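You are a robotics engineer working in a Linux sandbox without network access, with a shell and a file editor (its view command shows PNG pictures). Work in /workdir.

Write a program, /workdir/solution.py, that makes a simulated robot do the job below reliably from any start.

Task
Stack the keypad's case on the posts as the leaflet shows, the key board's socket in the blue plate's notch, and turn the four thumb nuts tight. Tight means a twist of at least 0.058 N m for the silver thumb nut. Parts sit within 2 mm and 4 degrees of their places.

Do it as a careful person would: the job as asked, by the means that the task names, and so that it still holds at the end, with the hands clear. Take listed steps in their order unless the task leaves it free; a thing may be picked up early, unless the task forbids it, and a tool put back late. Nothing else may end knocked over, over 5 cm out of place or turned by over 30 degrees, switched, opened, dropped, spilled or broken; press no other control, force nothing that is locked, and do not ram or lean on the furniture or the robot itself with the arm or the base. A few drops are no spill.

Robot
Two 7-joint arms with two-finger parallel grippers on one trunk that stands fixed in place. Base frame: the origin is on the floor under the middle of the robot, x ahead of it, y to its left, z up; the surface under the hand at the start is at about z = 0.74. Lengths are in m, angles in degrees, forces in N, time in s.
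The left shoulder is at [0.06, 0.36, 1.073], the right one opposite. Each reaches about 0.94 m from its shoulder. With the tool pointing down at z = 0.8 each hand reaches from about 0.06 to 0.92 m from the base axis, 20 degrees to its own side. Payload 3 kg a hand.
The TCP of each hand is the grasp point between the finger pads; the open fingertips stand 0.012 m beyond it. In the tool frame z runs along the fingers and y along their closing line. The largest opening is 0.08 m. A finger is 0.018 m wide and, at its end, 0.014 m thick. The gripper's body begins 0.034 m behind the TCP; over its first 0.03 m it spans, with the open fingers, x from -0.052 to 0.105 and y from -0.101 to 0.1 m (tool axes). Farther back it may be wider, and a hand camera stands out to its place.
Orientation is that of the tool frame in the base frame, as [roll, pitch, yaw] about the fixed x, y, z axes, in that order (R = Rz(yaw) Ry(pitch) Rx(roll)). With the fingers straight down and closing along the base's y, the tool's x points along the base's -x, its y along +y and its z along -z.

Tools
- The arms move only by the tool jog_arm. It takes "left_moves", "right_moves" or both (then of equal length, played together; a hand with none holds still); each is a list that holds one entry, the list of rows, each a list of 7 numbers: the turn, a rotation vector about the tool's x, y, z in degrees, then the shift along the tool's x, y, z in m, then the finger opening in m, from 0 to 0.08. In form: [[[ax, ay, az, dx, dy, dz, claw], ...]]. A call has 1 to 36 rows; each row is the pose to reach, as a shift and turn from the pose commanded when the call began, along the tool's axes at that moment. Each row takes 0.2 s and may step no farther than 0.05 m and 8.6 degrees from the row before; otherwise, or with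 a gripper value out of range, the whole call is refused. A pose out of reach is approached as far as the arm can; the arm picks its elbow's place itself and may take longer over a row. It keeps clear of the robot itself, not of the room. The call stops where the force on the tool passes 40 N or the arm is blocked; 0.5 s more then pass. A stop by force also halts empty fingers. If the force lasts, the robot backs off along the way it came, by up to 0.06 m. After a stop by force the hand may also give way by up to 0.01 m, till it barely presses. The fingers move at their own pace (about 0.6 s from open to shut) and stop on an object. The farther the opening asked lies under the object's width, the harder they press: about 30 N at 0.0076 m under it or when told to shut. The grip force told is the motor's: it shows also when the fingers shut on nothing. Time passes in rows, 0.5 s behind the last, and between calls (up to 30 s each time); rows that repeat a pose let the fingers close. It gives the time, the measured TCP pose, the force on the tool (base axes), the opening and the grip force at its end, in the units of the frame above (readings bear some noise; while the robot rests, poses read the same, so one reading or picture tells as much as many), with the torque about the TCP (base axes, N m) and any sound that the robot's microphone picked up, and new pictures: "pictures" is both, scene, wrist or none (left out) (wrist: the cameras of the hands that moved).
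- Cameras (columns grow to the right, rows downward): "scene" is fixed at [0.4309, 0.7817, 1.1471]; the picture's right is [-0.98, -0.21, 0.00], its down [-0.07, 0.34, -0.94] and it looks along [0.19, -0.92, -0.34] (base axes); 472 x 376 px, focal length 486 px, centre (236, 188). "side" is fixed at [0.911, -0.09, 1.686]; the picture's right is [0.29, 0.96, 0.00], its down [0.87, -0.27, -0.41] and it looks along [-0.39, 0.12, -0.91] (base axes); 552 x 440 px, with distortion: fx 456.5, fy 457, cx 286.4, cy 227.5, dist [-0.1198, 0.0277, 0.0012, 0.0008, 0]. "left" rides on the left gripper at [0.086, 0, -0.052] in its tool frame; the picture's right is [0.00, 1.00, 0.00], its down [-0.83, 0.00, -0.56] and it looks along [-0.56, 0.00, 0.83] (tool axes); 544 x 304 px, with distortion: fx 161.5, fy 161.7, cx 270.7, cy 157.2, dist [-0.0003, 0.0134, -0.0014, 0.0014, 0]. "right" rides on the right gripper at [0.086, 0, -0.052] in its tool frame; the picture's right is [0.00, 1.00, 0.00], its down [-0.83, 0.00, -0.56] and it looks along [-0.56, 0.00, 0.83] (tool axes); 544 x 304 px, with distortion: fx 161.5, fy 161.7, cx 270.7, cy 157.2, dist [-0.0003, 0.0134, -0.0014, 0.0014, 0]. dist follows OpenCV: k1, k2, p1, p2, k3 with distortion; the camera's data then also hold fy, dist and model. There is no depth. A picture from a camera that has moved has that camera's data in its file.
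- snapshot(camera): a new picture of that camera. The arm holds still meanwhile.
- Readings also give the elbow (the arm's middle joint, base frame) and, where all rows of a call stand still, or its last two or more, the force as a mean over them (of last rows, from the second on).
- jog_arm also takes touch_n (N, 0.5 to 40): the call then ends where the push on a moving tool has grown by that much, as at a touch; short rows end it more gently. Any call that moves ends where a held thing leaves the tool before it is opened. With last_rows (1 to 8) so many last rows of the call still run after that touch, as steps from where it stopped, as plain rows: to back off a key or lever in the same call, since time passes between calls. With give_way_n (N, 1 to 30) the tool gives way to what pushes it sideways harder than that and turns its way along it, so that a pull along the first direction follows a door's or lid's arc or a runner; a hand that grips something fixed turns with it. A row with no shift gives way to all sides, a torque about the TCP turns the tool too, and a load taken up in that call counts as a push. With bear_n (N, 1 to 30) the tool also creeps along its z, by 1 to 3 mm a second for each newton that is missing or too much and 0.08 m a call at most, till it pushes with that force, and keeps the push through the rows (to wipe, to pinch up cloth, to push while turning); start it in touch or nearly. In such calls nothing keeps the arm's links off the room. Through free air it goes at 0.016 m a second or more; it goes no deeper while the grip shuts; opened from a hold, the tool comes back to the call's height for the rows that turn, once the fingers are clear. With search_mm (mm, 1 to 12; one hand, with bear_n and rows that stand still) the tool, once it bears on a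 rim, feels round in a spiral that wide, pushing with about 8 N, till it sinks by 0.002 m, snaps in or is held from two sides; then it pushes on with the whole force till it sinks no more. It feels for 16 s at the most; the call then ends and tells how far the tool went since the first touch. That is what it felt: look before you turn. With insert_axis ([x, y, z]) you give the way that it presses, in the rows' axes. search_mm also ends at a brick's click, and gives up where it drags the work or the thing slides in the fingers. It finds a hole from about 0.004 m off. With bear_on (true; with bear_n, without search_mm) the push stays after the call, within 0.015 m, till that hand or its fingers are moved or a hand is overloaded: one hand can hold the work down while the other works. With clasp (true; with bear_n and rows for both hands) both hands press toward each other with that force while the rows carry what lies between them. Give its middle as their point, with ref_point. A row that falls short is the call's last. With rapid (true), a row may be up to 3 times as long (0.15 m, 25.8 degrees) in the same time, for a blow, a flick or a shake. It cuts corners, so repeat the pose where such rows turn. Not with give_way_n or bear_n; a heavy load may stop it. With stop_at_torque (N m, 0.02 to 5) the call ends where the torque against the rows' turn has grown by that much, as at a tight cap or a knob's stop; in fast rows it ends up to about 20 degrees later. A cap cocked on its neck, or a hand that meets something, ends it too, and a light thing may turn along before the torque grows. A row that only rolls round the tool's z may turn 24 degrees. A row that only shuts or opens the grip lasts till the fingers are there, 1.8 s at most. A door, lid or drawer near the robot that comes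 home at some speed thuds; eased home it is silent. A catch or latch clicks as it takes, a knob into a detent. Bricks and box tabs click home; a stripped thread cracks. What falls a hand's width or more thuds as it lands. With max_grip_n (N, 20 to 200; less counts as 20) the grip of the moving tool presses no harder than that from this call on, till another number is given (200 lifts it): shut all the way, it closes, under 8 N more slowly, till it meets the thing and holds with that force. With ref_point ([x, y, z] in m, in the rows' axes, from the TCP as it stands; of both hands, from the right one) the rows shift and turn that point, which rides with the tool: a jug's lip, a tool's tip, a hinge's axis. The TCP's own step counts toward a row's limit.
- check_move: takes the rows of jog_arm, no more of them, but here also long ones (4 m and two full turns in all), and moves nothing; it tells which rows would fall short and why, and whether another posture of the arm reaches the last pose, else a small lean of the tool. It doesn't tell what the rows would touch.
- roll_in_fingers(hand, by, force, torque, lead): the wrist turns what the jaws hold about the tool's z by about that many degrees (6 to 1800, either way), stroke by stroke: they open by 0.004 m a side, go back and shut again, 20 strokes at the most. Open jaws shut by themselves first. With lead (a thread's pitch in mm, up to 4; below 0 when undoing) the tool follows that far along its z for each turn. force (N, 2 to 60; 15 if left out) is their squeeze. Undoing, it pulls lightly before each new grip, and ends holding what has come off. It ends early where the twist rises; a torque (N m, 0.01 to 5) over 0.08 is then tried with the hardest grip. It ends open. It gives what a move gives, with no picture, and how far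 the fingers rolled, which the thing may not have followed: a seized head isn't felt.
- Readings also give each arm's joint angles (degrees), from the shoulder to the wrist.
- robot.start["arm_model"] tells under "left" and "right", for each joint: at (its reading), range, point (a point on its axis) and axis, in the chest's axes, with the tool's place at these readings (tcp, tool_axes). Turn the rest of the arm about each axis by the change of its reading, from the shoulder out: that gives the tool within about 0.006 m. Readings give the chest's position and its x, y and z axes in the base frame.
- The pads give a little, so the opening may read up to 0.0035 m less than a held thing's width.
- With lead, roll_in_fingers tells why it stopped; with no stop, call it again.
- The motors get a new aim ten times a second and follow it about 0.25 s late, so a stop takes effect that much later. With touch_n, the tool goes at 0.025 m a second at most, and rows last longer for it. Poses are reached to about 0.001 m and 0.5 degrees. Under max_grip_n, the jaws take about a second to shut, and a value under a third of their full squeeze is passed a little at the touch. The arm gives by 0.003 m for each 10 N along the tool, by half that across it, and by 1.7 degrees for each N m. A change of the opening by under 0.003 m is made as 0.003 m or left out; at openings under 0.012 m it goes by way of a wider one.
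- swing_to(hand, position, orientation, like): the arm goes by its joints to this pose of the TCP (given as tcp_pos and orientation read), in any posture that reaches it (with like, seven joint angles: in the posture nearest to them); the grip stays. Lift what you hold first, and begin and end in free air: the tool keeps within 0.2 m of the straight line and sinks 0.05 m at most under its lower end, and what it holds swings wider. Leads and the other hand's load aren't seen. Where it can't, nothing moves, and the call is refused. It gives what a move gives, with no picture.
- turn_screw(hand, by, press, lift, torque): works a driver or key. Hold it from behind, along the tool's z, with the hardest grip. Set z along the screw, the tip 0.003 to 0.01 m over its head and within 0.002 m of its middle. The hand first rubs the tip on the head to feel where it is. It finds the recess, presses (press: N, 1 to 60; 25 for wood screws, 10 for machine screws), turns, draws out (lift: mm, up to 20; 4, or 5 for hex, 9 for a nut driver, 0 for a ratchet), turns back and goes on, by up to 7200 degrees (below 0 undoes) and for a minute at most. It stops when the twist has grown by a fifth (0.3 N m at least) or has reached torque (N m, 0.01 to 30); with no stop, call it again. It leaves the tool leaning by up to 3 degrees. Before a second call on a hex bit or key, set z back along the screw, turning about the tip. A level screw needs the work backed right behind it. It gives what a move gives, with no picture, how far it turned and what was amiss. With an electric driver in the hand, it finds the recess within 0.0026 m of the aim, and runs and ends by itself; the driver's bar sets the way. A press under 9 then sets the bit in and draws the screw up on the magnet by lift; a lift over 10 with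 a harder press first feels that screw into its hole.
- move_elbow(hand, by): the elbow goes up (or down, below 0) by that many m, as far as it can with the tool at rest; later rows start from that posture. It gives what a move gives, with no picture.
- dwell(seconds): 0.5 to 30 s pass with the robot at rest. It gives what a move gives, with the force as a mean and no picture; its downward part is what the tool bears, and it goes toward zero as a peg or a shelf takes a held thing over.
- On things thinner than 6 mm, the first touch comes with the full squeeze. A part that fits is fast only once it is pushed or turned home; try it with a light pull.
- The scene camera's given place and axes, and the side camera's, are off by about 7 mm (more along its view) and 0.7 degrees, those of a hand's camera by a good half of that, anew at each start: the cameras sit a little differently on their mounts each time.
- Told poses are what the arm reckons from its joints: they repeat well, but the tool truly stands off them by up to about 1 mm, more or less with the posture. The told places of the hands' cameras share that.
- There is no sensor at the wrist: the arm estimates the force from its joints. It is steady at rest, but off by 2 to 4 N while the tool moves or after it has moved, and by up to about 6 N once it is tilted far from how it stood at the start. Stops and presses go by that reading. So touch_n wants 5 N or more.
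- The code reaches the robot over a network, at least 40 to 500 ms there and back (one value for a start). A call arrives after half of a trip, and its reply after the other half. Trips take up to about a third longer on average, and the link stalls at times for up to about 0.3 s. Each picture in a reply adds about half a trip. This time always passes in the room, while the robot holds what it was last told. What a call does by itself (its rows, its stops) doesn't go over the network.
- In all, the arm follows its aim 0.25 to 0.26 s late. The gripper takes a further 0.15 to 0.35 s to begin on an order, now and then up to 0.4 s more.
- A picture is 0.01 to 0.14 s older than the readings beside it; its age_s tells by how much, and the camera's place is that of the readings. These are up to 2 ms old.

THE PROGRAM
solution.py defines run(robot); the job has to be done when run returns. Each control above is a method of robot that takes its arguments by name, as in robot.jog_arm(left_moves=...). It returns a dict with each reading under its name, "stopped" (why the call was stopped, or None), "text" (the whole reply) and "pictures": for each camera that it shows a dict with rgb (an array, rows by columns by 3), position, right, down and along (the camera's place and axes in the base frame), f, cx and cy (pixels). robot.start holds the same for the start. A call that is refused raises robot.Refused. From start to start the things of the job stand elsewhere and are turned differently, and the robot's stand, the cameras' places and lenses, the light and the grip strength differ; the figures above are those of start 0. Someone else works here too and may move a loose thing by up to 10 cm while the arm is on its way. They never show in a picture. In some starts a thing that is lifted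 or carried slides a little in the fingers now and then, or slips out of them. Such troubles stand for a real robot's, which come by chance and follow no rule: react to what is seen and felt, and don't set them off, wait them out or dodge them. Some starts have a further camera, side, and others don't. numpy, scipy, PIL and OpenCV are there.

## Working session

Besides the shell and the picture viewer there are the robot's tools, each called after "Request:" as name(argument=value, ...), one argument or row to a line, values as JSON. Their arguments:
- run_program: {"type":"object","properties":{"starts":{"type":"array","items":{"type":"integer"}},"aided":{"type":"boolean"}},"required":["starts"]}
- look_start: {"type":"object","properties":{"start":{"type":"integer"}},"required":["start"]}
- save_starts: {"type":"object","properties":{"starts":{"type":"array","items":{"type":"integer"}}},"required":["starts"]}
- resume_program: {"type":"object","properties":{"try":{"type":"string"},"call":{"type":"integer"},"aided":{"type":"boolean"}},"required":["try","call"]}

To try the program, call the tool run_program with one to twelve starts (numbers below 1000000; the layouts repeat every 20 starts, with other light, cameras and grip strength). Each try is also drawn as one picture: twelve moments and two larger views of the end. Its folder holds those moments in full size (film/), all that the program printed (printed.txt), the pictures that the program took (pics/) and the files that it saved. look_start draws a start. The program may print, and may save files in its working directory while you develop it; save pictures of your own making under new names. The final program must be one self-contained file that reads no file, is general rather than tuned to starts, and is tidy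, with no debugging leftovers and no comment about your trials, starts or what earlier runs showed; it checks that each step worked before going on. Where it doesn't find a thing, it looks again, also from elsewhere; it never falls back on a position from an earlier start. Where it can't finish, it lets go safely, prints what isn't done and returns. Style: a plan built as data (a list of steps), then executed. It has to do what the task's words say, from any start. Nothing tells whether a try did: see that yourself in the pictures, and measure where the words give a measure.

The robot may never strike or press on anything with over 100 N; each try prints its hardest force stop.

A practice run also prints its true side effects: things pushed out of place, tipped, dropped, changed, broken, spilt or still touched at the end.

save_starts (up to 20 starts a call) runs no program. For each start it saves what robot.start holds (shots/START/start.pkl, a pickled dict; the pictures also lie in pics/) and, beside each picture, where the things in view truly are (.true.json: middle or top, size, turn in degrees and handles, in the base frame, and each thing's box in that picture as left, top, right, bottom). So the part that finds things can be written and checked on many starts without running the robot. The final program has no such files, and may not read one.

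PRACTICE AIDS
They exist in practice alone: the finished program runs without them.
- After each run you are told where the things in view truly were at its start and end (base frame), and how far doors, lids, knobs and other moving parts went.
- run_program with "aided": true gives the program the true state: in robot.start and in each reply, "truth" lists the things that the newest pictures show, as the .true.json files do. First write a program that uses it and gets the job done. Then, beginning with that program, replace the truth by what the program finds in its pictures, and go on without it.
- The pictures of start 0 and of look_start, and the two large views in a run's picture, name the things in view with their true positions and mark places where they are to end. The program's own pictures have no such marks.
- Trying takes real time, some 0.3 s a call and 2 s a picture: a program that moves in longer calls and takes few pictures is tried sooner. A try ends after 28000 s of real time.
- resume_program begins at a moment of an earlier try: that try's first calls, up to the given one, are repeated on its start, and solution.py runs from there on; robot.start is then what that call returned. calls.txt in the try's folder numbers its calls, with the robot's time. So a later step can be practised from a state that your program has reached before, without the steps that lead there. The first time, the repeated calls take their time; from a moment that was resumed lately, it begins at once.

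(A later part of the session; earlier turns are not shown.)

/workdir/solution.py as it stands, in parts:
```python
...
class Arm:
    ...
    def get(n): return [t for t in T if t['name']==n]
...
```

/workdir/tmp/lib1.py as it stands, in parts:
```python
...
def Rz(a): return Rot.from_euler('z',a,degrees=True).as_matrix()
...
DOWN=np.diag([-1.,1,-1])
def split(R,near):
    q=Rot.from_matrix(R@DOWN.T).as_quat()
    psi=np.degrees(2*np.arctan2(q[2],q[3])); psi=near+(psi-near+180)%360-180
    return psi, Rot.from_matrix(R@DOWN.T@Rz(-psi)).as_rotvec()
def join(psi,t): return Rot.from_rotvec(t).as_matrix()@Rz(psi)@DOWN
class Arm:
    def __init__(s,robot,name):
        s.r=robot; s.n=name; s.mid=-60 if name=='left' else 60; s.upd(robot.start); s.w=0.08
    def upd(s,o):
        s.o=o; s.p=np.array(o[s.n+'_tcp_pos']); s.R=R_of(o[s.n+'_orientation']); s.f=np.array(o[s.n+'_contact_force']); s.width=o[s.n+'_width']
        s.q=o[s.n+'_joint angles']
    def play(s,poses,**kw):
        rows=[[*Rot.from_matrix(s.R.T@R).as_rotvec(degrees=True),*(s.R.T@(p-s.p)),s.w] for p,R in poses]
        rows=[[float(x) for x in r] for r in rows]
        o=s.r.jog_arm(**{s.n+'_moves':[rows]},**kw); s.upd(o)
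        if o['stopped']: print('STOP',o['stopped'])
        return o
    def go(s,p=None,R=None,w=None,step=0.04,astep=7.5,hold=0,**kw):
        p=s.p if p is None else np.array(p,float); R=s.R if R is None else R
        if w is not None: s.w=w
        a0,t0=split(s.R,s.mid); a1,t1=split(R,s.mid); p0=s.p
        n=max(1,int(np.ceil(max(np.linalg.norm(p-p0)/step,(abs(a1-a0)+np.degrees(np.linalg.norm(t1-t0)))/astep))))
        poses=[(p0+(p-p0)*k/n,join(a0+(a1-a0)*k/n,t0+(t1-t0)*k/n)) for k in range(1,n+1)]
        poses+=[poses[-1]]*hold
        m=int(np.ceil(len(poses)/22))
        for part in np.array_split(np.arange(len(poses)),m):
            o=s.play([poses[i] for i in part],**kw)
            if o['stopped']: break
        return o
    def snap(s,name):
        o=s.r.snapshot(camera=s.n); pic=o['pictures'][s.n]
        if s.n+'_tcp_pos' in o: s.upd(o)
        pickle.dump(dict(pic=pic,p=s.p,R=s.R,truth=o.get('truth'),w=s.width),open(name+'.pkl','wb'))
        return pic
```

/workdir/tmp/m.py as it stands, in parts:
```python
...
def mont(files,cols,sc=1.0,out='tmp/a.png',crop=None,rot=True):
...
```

View /workdir/tmp/a.png

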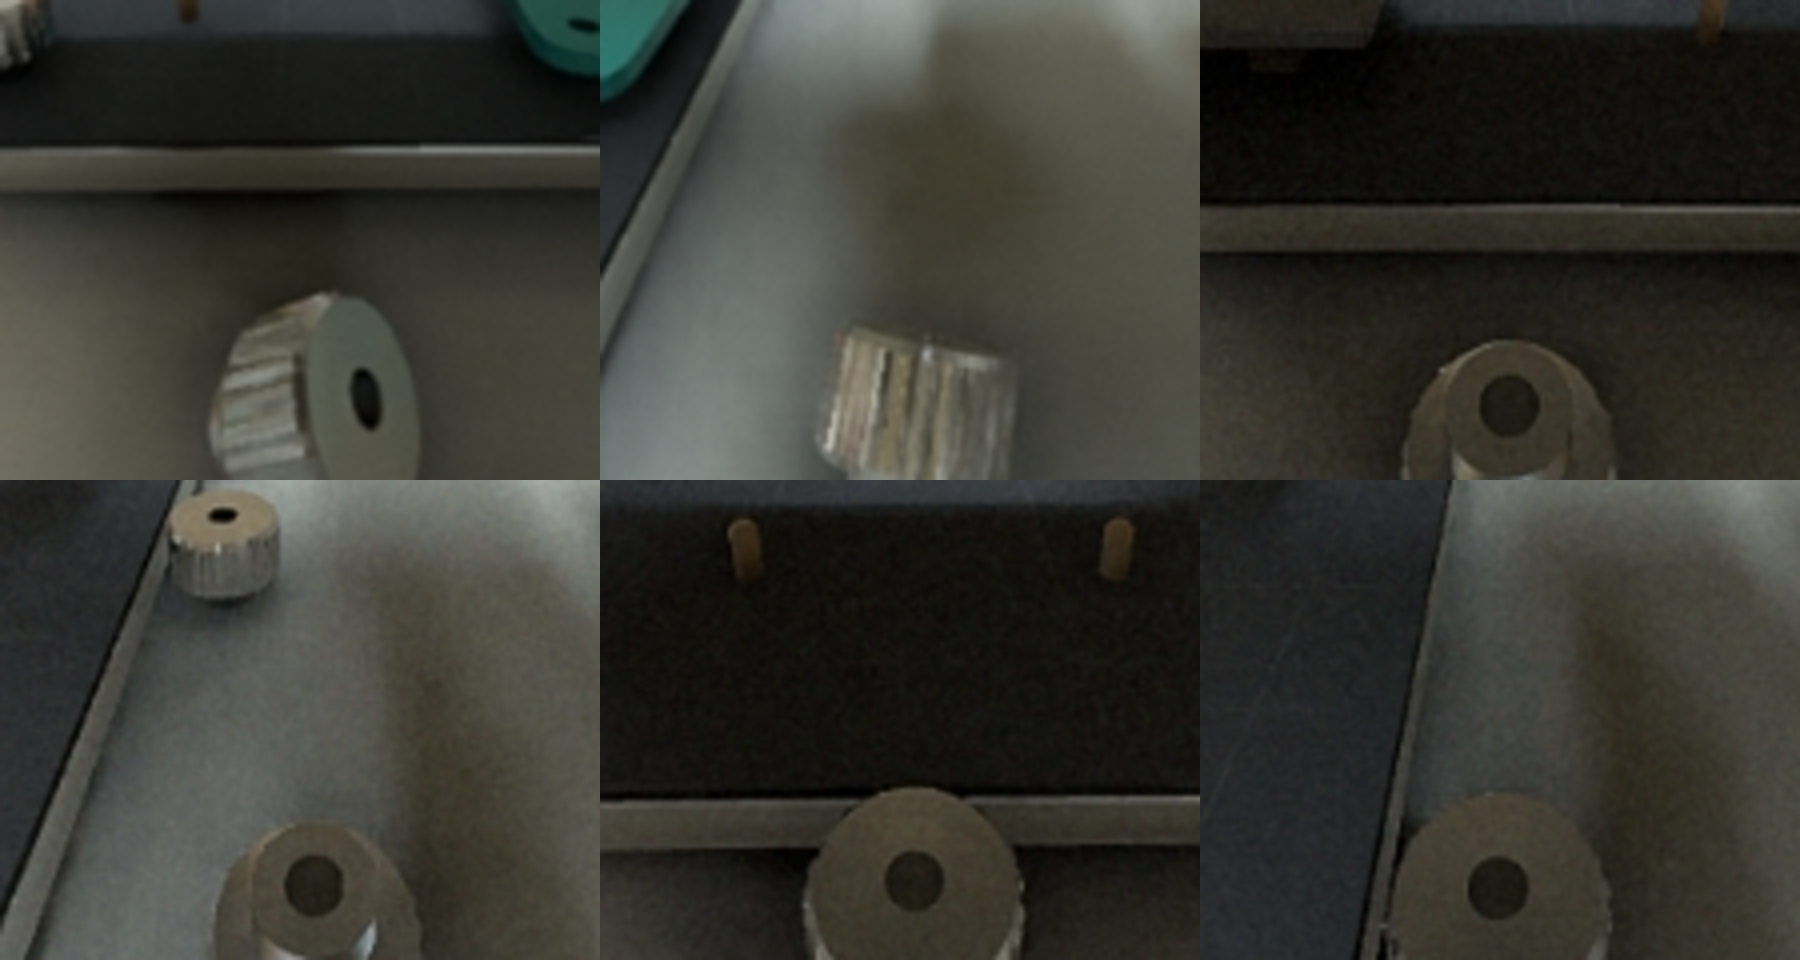

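View /workdir/tmp/b.png

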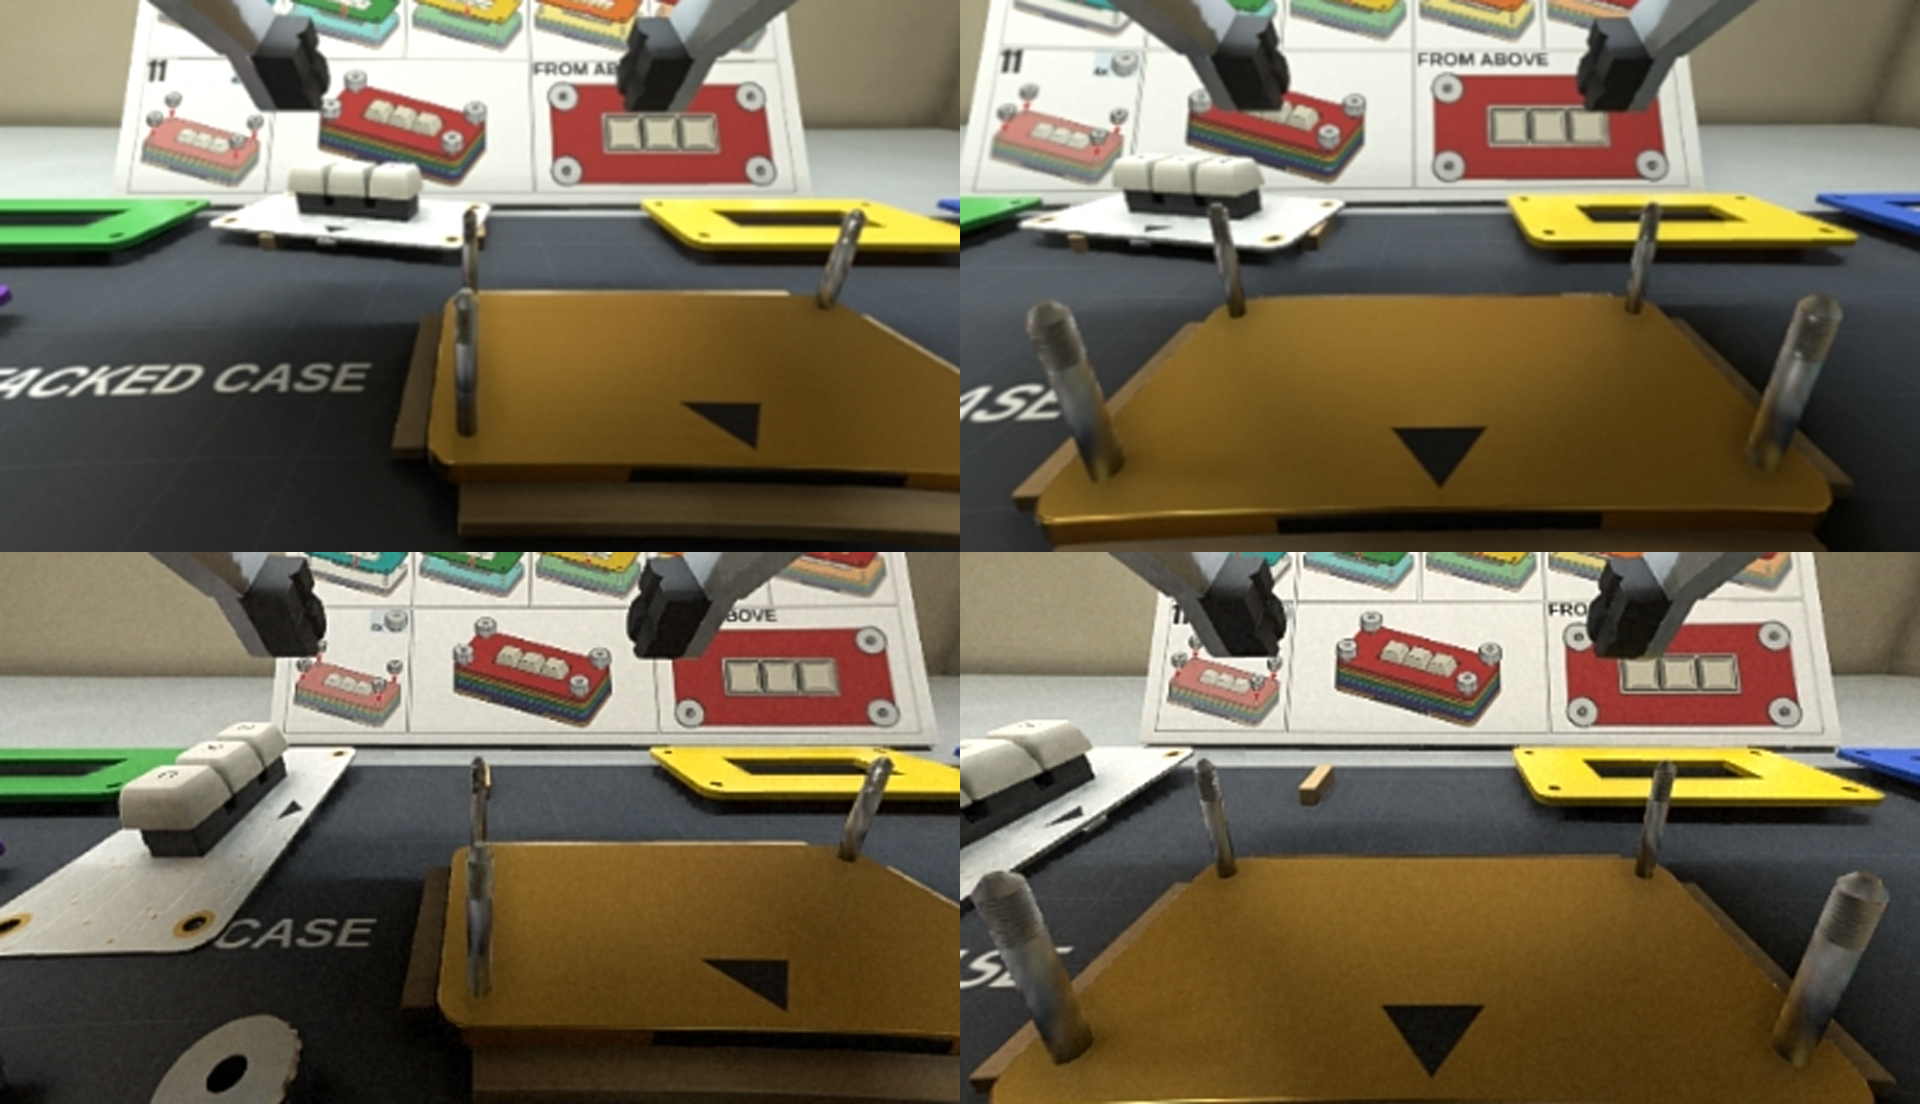

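```bash
cd /workdir; python3 - <<'E'
s=open('tmp/lib1.py').read()
s=s.replace("s.upd(robot.start); s.w=0.08","s.upd(robot.start); s.w=0.08 if s.width>0.075 else s.width; s.cp=s.p; s.cR=s.R")
s=s.replace("""        rows=[[*Rot.from_matrix(s.R.T@R).as_rotvec(degrees=True),*(s.R.T@(p-s.p)),s.w] for p,R in poses]""","""        rows=[[*Rot.from_matrix(s.cR.T@R).as_rotvec(degrees=True),*(s.cR.T@(p-s.cp)),s.w] for p,R in poses]""")
s=s.replace("""        if o['stopped']: print('STOP',o['stopped'])
""","""        if o['stopped']: print('STOP',o['stopped'])
        s.cp,s.cR=poses[-1]
        if o['stopped'] or np.linalg.norm(s.cp-s.p)>0.003 or 'bear_n' in kw: s.cp,s.cR=s.p,s.R
        else:
            s.cp=s.cp+0.2*(s.p-s.cp); s.cR=Rot.from_rotvec(0.2*Rot.from_matrix(s.R@s.cR.T).as_rotvec()).as_matrix()@s.cR
""")
s=s.replace("p=s.p if p is None else np.array(p,float); R=s.R if R is None else R","p=s.cp if p is None else np.array(p,float); R=s.cR if R is None else R")
s=s.replace("a0,t0=split(s.R,s.mid); a1,t1=split(R,s.mid); p0=s.p","a0,t0=split(s.cR,s.mid); a1,t1=split(R,s.mid); p0=s.cp")
s+='''
    def call(s,name,**kw):
        o=getattr(s.r,name)(**kw); s.upd(o); s.cp,s.cR=s.p,s.R; return o
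    def say(s,t=''):
        print(t,s.n,np.round(s.p*1000,1),s.o[s.n+'_orientation'],'f',s.f,'w',s.width,s.o[s.n+'_finger_force'])
def extra(o):
    return ' | '.join(l for l in o['text'].split('\\n') if not l.startswith(('left_','right_','chest','clock')) and 'joints allow' not in l)
'''
open('tmp/lib1.py','w').write(s)
E
cat tmp/lib1.py > solution.py; cat >> solution.py <<'E'
def run(robot):
    A={'l':Arm(robot,'left'),'r':Arm(robot,'right')}
    b=np.array([0.618,0,0])
    park={'l':[0.5,0.42,0.95],'r':[0.5,-0.42,0.95]}
    RR={'l':Rz(-90)@DOWN,'r':Rz(90)@DOWN}
    for h in 'lr': A[h].go(park[h],RR[h])
    steps=[('purple','l',0,231,0.753),('foam','l',-84,104,0.753),('blue','r',84,-231,0.756),('key','l',84,89,0.759),('teal','r',-84,-231,0.7606),('green','l',84,231,0.7636),('yellow','r',84,-89,0.7666),('orange','l',-84,231,0.7696),('red','r',0,-231,0.7726)]
    last='l'
    for n,h,x,y,zb in steps:
        a=A[h]; R=RR[h]
        if h!=last: A[last].go(park[last]); last=h
        c=b+[x/1000,y/1000,0]; off=np.array([0,-0.016 if n=='blue' else 0,0])
        wd=0.027 if n=='foam' else 0.054
        zt=0.767
        a.go(c+off+[0,0,0.83],R,w=wd+0.012)
        a.go(c+off+[0,0,0.785],R); a.snap(n+'_pre')
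        a.go(c+off+[0,0,zt],R,step=0.01); a.say(n+' down')
        a.go(w=wd-(0.003 if n=='foam' else 0.008),hold=4); a.say(n+' grip'); dz=a.p[2]-0.757
        a.go(c+off+[0,0,0.82],R,step=0.02); a.snap(n+'_held')
        a.go(b+off+[0,0,0.82],R)
        a.go(b+off+[0,0,0.788+dz],R,step=0.015); a.say(n+' over'); a.snap(n+'_over')
        o=a.go(b+off+[0,0,zb+dz+(0.0055 if n=='foam' else 0.001)],R,step=0.005,touch_n=8); a.say(n+' lowered'); print(extra(o)); a.snap(n+'_low')
        o=a.go(w=wd+0.012,hold=3); print(extra(o))
        a.go(b+off+[0,0,0.81],R,step=0.02); o=a.snap(n+'_done')
        T=robot.snapshot(camera='side')['truth']
        print([(t['name'],t['centre'],t.get('yaw'),t.get('tilt'),t['foot_top_z']) for t in T if n in t['name']])
        a.go(b+off+[0,0,0.83],R)
E
```

```text
(no output)
```

Request:
run_program(
  starts=[7],
  aided=true,
)

```text
start 7: the program ran to its end; ended at 236 s after 162 calls; force stops 0; side effects: none; picture: runs/005_start7/film.png
truly, at the start (base frame, m): purple case plate middle [0.618, 0.231, 0.758], turned -90.0 degrees; blue case plate middle [0.702, -0.231, 0.758], turned -90.0 degrees; white key board middle [0.702, 0.089, 0.768], turned -90.0 degrees; teal case plate middle [0.534, -0.231, 0.758], turned -90.0 degrees; green case plate middle [0.702, 0.231, 0.758], turned -90.0 degrees; yellow case plate middle [0.702, -0.089, 0.758], turned -90.0 degrees; orange case plate middle [0.534, 0.231, 0.758], turned -90.0 degrees; red case plate middle [0.618, -0.231, 0.758], turned -90.0 degrees; grey foam pad middle [0.534, 0.104, 0.758], turned -90.0 degrees; silver thumb nut middle [0.588, 0.096, 0.756], turned -9.0 degrees; silver thumb nut middle [0.534, -0.028, 0.756], turned -90.0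 degrees; silver thumb nut middle [0.642, 0.099, 0.756], turned 87.0 degrees; silver thumb nut middle [0.619, -0.101, 0.756], turned -70.0 degrees; brass bottom plate middle [0.618, 0.0, 0.767], turned -90.0 degrees; black kit board middle [0.618, 0.0, 0.749], turned -90.0 degrees; leaflet middle [0.868, 0.003, 0.873], turned -94.0 degrees
truly, at the end (base frame, m): purple case plate middle [0.618, 0.0, 0.758], turned -90.0 degrees; blue case plate middle [0.618, 0.001, 0.761], turned -89.0 degrees; white key board middle [0.667, 0.038, 0.773], turned -97.0 degrees; teal case plate middle [0.618, 0.0, 0.775], turned -90.0 degrees; green case plate middle [0.685, 0.183, 0.757], turned -90.0 degrees; yellow case plate middle [0.618, 0.001, 0.778], turned -90.0 degrees; orange case plate middle [0.617, 0.001, 0.781], turned -90.0 degrees; red case plate middle [0.617, 0.001, 0.784], turned -90.0 degrees; grey foam pad middle [0.617, 0.001, 0.758], turned -89.0 degrees; silver thumb nut middle [0.588, 0.096, 0.756], turned -9.0 degrees; silver thumb nut middle [0.534, -0.028, 0.756], turned -90.0 degrees; silver thumb nut middle [0.642, 0.099, 0.756], turned 87.0 degrees; silver thumb nut middle [0.619, -0.101, 0.756], turned -70.0 degrees; brass bottom plate middle [0.618, 0.001, 0.767], turned -90.0 degrees; black kit board middle [0.618, 0.0, 0.749], turned -90.0 degrees; leaflet middle [0.868, 0.003, 0.873], turned -94.0 degrees
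t hand): the force on the tool changed by as much as was asked; the commanded pose now lies on the row's line, as far along as the tool got

[('green case plate', [0.685, 0.183, 0.757], -90.0, 9, [0.75, 0.764])]
yellow down right [702.3 -89.5 767.5] [-179.9, 0.0, -90.2] f [ 0.6 -0.7  2.2] w 0.0656 0.0
yellow grip right [702.3 -89.6 767.4] [-180.0, 0.0, -90.2] f [ 0.8 -0.8  2.1] w 0.0527 40.1
yellow over right [618.1  -0.4 798.2] [-180.0, 0.0, -90.2] f [ 0.4 -1.   1.7] w 0.0527 40.6
STOP stopped in row 4 (right hand): the force on the tool changed by as much as was asked; the commanded pose now lies on the row's line, as far along as the tool got
yellow lowered right [617.9   0.  789.7] [-179.9, 0.1, -90.0] f [-0.5 -2.   1.3] w 0.0527 41.1
stopped in row 4 (right hand): the force on the tool changed by as much as was asked; the commanded pose now lies on the row's line, as far along as the tool got

[('yellow case plate', [0.618, 0.001, 0.778], -90.0, 10, [0.772, 0.785])]
orange down left [534.9 230.5 766.9] [179.8, 0.1, 90.0] f [-0.3  0.1 -0.5] w 0.0661 0.0
orange grip left [534.8 230.5 767. ] [179.8, 0.1, 90.0] f [-0.2  0.2 -0.6] w 0.0527 40.1
orange over left [618.2  -0.1 797.5] [179.9, 0.0, 90.0] f [0.6 0.3 1.5] w 0.0527 41.0
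STOP stopped in row 4 (left hand): the force on the tool changed by as much as was asked; the commanded pose now lies on the row's line, as far along as the tool got
orange lowered left [618.2  -0.1 791.3] [179.7, -0.4, 90.2] f [1.3 2.  1. ] w 0.0527 39.9
stopped in row 4 (left hand): the force on the tool changed by as much as was asked; the commanded pose now lies on the row's line, as far along as the tool got

[('orange case plate', [0.617, 0.0, 0.78], -89.0, 10, [0.773, 0.787])]
red down right [ 618.3 -231.3  767.3] [179.8, 0.0, -90.0] f [-0.6 -0.5  1.6] w 0.0656 0.2
red grip right [ 618.2 -231.2  767.2] [179.8, 0.0, -90.0] f [-0.2 -0.6  2. ] w 0.0527 41.0
red over right [618.2   0.1 798.2] [-180.0, 0.0, -90.0] f [ 0.7 -0.9  1.7] w 0.0527 40.5
STOP stopped in row 3 (right hand): the force on the tool changed by as much as was asked; the commanded pose now lies on the row's line, as far along as the tool got
red lowered right [619.3   0.4 795.3] [-179.7, 0.5, -90.1] f [ 0.1 -1.   3.7] w 0.0527 40.5
stopped in row 3 (right hand): the force on the tool changed by as much as was asked; the commanded pose now lies on the row's line, as far along as the tool got

[('red case plate', [0.617, 0.001, 0.784], -90.0, 10, [0.778, 0.79])]
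```

```bash
cd /workdir; cut -c1-170 runs/005_start7/printed.txt | grep -v '^stopped' | head -60
```

```text
purple down left [617.5 231.2 766.7] [-180.0, 0.2, 90.2] f [1.7 1.  1.5] w 0.066 0.1
purple grip left [617.5 231.2 766.9] [-179.8, -0.3, 90.2] f [0.7 0.1 0.5] w 0.0527 39.9
purple over left [617.8  -0.6 798.2] [179.9, 0.0, 89.8] f [ 1.2 -0.2  1.5] w 0.0527 40.2
STOP stopped in row 3 (left hand): the force on the tool changed by as much as was asked; the commanded pose now lies on the row's line, as far along as the tool got
purple lowered left [617.9   0.2 792.4] [179.9, -0.1, 89.8] f [ 1.7  1.3 -0.5] w 0.0527 40.1

[('purple case plate', [0.618, 0.0, 0.758], -90.0, 0, [0.756, 0.759])]
foam down left [534.1 103.6 767.1] [-179.8, 0.1, 90.2] f [-0.3  0.3  0.4] w 0.0388 0.0
foam grip left [534.1 103.7 767.3] [-179.8, 0.1, 89.9] f [1.4 1.  0.8] w 0.0245 3.6
foam over left [618.2  -0.4 798.5] [-179.8, 0.1, 89.9] f [0.6 0.8 0.7] w 0.0245 3.4
STOP stopped in row 6 (left hand): the force on the tool changed by as much as was asked; the commanded pose now lies on the row's line, as far along as the tool got
foam lowered left [618.   -0.1 771.6] [-179.9, 0.0, 89.9] f [0.8 1.6 1.7] w 0.0245 3.1

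[('grey foam pad', [0.618, 0.0, 0.758], -90.0, 0, [0.756, 0.759])]
blue down right [ 702.4 -248.1  766.7] [-180.0, 0.2, -90.3] f [-0.1 -0.4  1.5] w 0.066 0.0
blue grip right [ 702.3 -248.   766.8] [-180.0, 0.1, -90.3] f [-0.2 -0.4  1.4] w 0.0529 40.5
blue over right [617.6 -16.1 798.2] [180.0, 0.0, -89.9] f [ 0.9 -1.   1.3] w 0.0529 40.3
STOP stopped in row 7 (right hand): the force on the tool changed by as much as was asked; the commanded pose now lies on the row's line, as far along as the tool got
blue lowered right [618.3 -16.2 771.7] [180.0, 0.0, -89.9] f [-0.2 -2.3  3. ] w 0.0527 40.2

[('blue case plate', [0.618, 0.001, 0.761], -90.0, 0, [0.759, 0.762])]
key down left [701.   89.  766.5] [179.7, -0.2, 89.9] f [0.6 2.  1.7] w 0.0655 0.1
key grip left [700.9  88.8 766.7] [-180.0, 0.0, 89.9] f [1.4 1.9 1.5] w 0.0529 40.6
STOP stopped in row 4 (left hand): the held thing left the tool; the commanded pose is now the measured one
key over left [617.6   0.1 798.1] [179.8, 0.0, 90.0] f [1.  1.3 0.1] w 0.0461 0.1
STOP stopped in row 5 (left hand): the force on the tool changed by as much as was asked; the commanded pose now lies on the row's line, as far along as the tool got
key lowered left [618.1  -0.4 785.2] [179.7, -0.1, 90.0] f [ 1.2 -0.2  2.1] w 0.0461 0.4

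[('white key board', [0.667, 0.038, 0.775], -103.0, 29, [0.748, 0.802])]
teal down right [ 533.2 -230.4  766.9] [-180.0, 0.0, -89.9] f [ 2.2 -0.7  0.8] w 0.0656 0.1
teal grip right [ 533.1 -230.6  767. ] [-180.0, 0.0, -89.9] f [ 2.3 -0.7  0.6] w 0.0527 40.9
teal over right [618.    0.3 797.6] [-180.0, 0.0, -89.9] f [ 0.8 -0.8  1.3] w 0.0527 40.5
STOP stopped in row 5 (right hand): the force on the tool changed by as much as was asked; the commanded pose now lies on the row's line, as far along as the tool got
teal lowered right [618.1   1.  787.9] [-180.0, 0.0, -89.8] f [-1.2 -0.8  0.9] w 0.0527 40.1

[('teal case plate', [0.618, 0.0, 0.777], -90.0, 10, [0.77, 0.785])]
green down left [702.4 231.1 767. ] [-179.8, -0.1, 90.0] f [ 0.9 -1.  -0.6] w 0.066 0.1
green grip left [702.4 231.2 767.2] [-179.8, 0.0, 90.0] f [ 0.9 -1.  -0.6] w 0.0527 40.2
STOP stopped in row 4 (left hand): the held thing left the tool; the commanded pose is now the measured one
green over left [617.7   0.6 797.5] [-179.9, -0.2, 90.1] f [ 2.8  0.2 -0.1] w 0.0462 0.0
STOP stopped in row 4 (left hand): the force on the tool changed by as much as was asked; the commanded pose now lies on the row's line, as far along as the tool got
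green lowered left [617.9   0.2 791.2] [-179.9, -0.1, 90.1] f [0.3 1.2 1.6] w 0.0462 0.6

[('green case plate', [0.685, 0.183, 0.757], -90.0, 9, [0.75, 0.764])]
yellow down right [702.3 -89.5 767.5] [-179.9, 0.0, -90.2] f [ 0.6 -0.7  2.2] w 0.0656 0.0
yellow grip right [702.3 -89.6 767.4] [-180.0, 0.0, -90.2] f [ 0.8 -0.8  2.1] w 0.0527 40.1
yellow over right [618.1  -0.4 798.2] [-180.0, 0.0, -90.2] f [ 0.4 -1.   1.7] w 0.0527 40.6
STOP stopped in row 4 (right hand): the force on the tool changed by as much as was asked; the commanded pose now lies on the row's line, as far along as the tool got
yellow lowered right [617.9   0.  789.7] [-179.9, 0.1, -90.0] f [-0.5 -2.   1.3] w 0.0527 41.1

[('yellow case plate', [0.618, 0.001, 0.778], -90.0, 10, [0.772, 0.785])]
orange down left [534.9 230.5 766.9] [179.8, 0.1, 90.0] f [-0.3  0.1 -0.5] w 0.0661 0.0
orange grip left [534.8 230.5 767. ] [179.8, 0.1, 90.0] f [-0.2  0.2 -0.6] w 0.0527 40.1
orange over left [618.2  -0.1 797.5] [179.9, 0.0, 90.0] f [0.6 0.3 1.5] w 0.0527 41.0
STOP stopped in row 4 (left hand): the force on the tool changed by as much as was asked; the commanded pose now lies on the row's line, as far along as the tool got
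orange lowered left [618.2  -0.1 791.3] [179.7, -0.4, 90.2] f [1.3 2.  1. ] w 0.0527 39.9

[('orange case plate', [0.617, 0.0, 0.78], -89.0, 10, [0.773, 0.787])]
red down right [ 618.3 -231.3  767.3] [179.8, 0.0, -90.0] f [-0.6 -0.5  1.6] w 0.0656 0.2
red grip right [ 618.2 -231.2  767.2] [179.8, 0.0, -90.0] f [-0.2 -0.6  2. ] w 0.0527 41.0
```

```bash
cd /workdir; python3 -c "
import sys; sys.path.insert(0,'tmp')
from m import *
mont([f'runs/005_start7/{n}_{k}.pkl' for n in ('purple','foam','blue','key','teal') for k in ('pre','over','low','done')],4,1.5,crop=(122,40,422,304))
"
```

```text
(no output)
```

View /workdir/tmp/a.png

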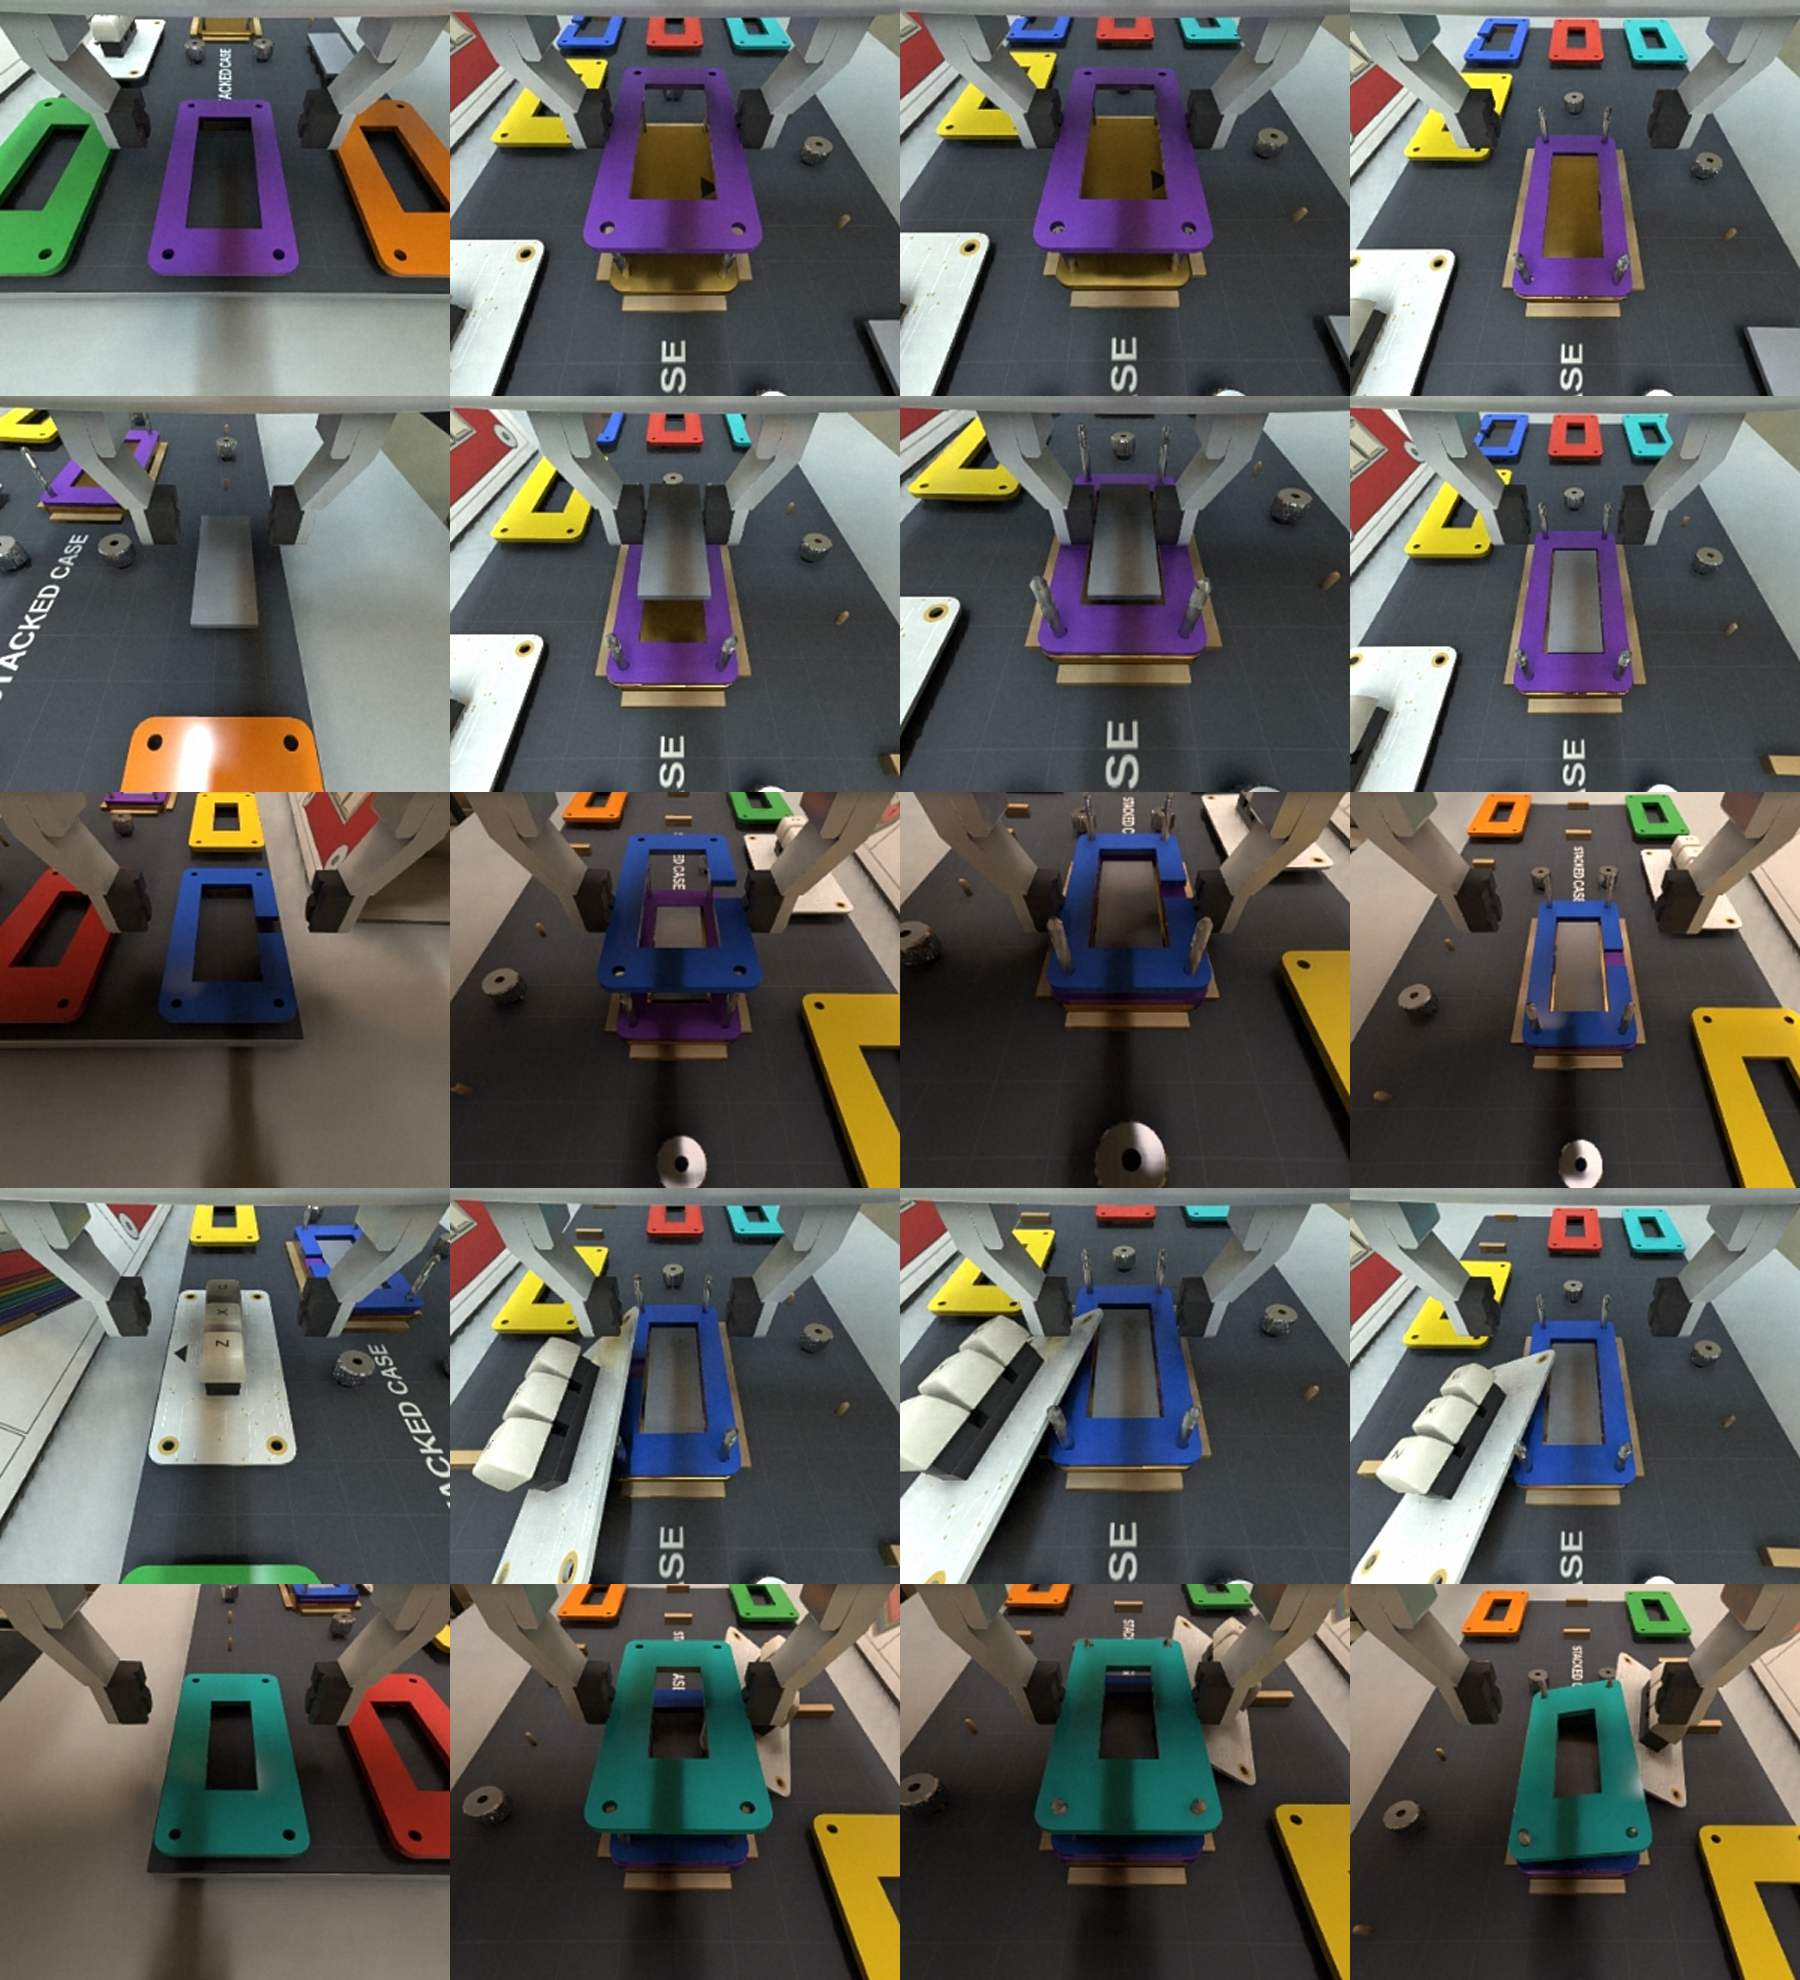

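```bash
cd /workdir; ls runs tmp; python3 -c "
import sys; sys.path.insert(0,'tmp')
from m import *
mont([f'runs/005_start7/{n}_held.pkl' for n in ('purple','key','green','orange','teal','foam')],3,3.2,crop=(172,130,372,280))
"; sed -n 1,200p runs/005_start7/calls.txt | sed -n '50,70p'
```

```text
runs:
002_start7
003_start1
003_start12
003_start3
004_start1
004_start5
005_start7

tmp:
a.png
b.png
lib0.py
lib1.py
m.py
sheet.py
sheet2.py
truths.py
50 74.1 s jog_arm
51 75.5 s jog_arm
52 75.8 s snapshot
53 76.4 s snapshot
54 77.6 s jog_arm
55 80.8 s jog_arm
56 83.8 s jog_arm
57 85.9 s jog_arm
58 86.4 s snapshot
59 87.9 s jog_arm
60 90.2 s jog_arm
61 91.7 s jog_arm
62 92.1 s snapshot
63 93.9 s jog_arm
64 95.1 s jog_arm
65 95.5 s snapshot
66 97.7 s jog_arm
67 98.1 s snapshot
68 100.4 s jog_arm
69 101.7 s jog_arm
70 102.1 s snapshot
```

View /workdir/tmp/a.png

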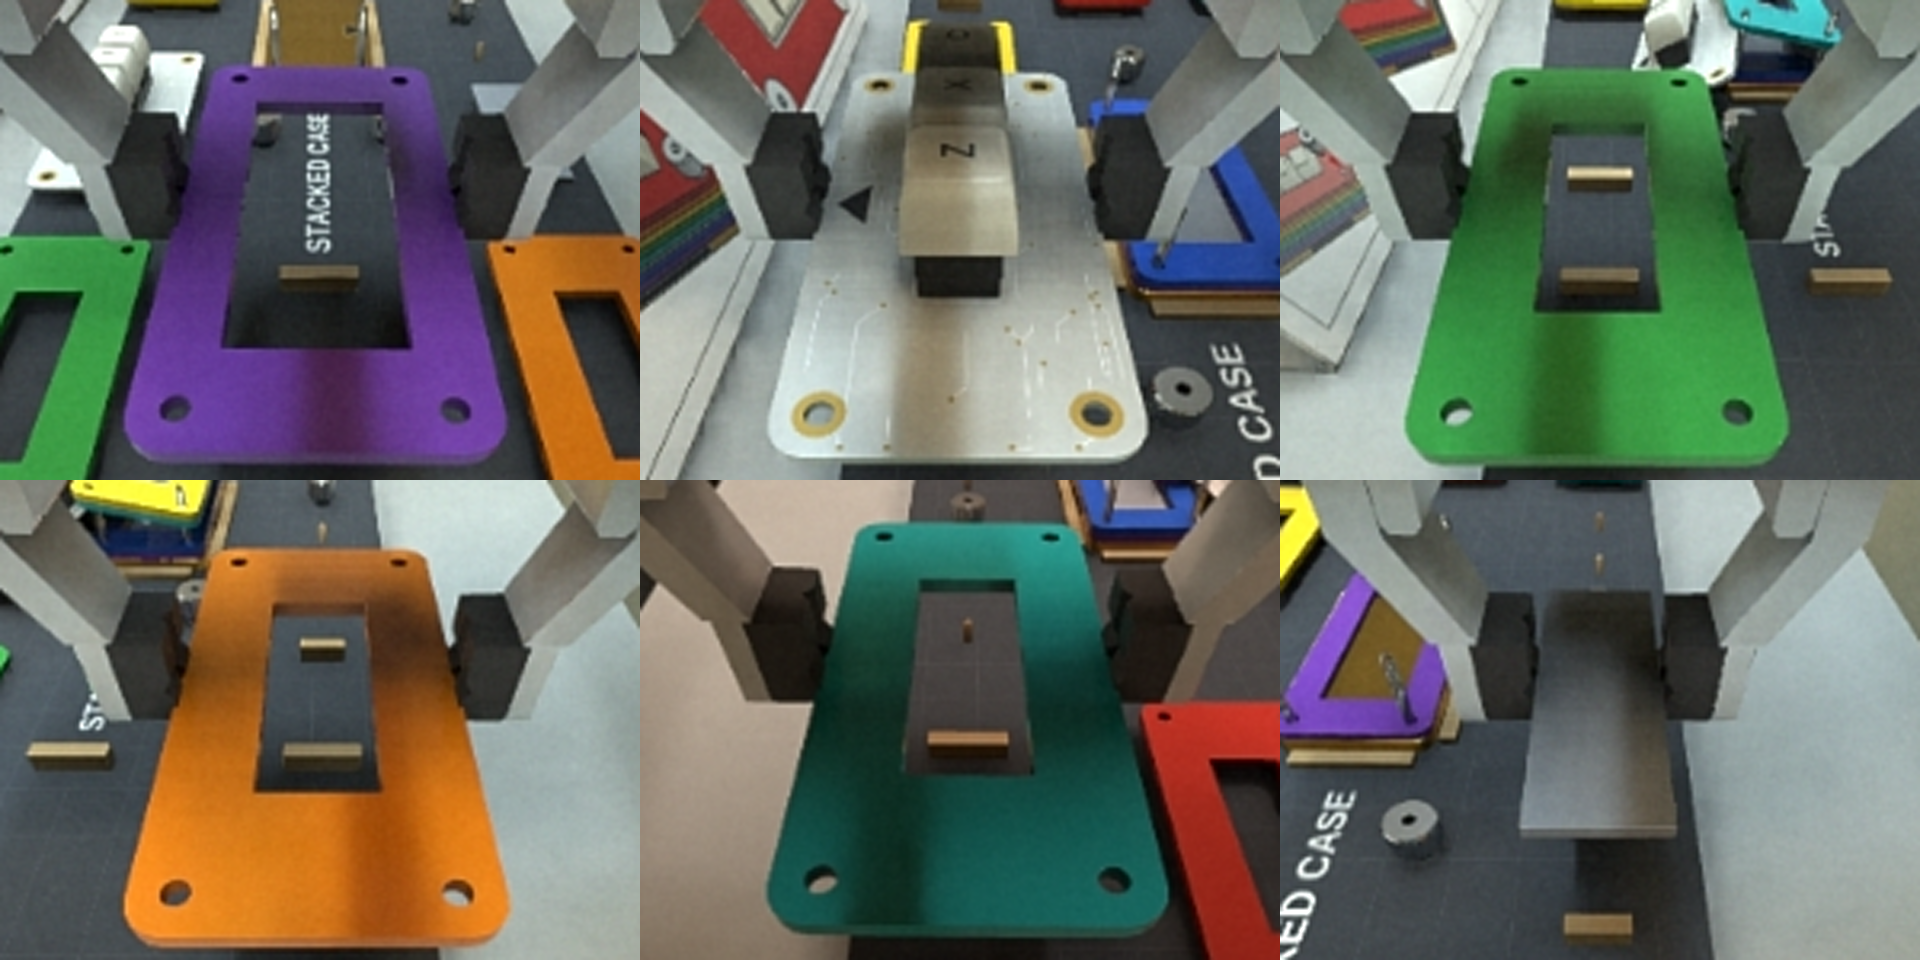

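```bash
cd /workdir; sed -i "s/print('STOP',o\['stopped'\])/print('STOP',o['stopped'][:75])/" tmp/lib1.py; cat tmp/lib1.py > solution.py; cat >> solution.py <<'E'
def run(robot):
    A={'l':Arm(robot,'left'),'r':Arm(robot,'right')}
    T=robot.start['truth']
    b=np.array([t for t in T if t['name']=='black kit board'][0]['centre'])*[1,1,0]
    park={'l':[0.5,0.42,0.95],'r':[0.5,-0.42,0.95]}
    RR={'l':Rz(-90)@DOWN,'r':Rz(90)@DOWN}
    for h in 'lr': A[h].go(park[h],RR[h])
    steps=[('purple','l',0,231,0.756),('foam','l',-84,104,0.756),('blue','r',84,-231,0.759),('key','l',84,89,0.762),('teal','r',-84,-231,0.7636),('green','l',84,231,0.7666),('yellow','r',84,-89,0.7696),('orange','l',-84,231,0.7726),('red','r',0,-231,0.7756)]
    last='l'
    for n,h,x,y,zb in steps:
        a=A[h]; R=RR[h]
        if h!=last: A[last].go(park[last]); last=h
        c=b+[x/1000,y/1000,0]; off=np.array([0,-0.016 if n=='blue' else 0,0])
        wd=0.027 if n=='foam' else 0.054
        zt=0.7675 if n=='foam' else 0.766
        a.go(c+off+[0,0,0.83],R,w=wd+0.012)
        a.go(c+off+[0,0,0.785],R)
        a.go(c+off+[0,0,zt],R,step=0.01); a.say(n+' down')
        a.go(w=wd-(0.004 if n=='foam' else 0.008),hold=4); dz=a.p[2]-0.757
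        a.go(c+off+[0,0,0.82],R,step=0.02)
        a.go(b+off+[0,0,0.82],R)
        a.go(b+off+[0,0,0.788+dz],R,step=0.015); a.snap(n+'_over')
        o=a.go(b+off+[0,0,zb+dz+(0.005 if n=='foam' else 0.003)],R,step=0.005,touch_n=10); a.say(n+' lowered')
        o=a.go(w=wd+0.012,hold=3); print(extra(o))
        a.go(b+off+[0,0,0.81],R,step=0.02); o=a.snap(n+'_done')
        T=robot.snapshot(camera='side')['truth']
        print([(t['name'],t['centre'],t.get('yaw'),t.get('tilt'),t['foot_top_z']) for t in T if n in t['name']])
        a.go(b+off+[0,0,0.83],R)
    print('NUTS from here',robot.snapshot(camera='side')['clock'] if 0 else '')
E
```

```text
(no output)
```

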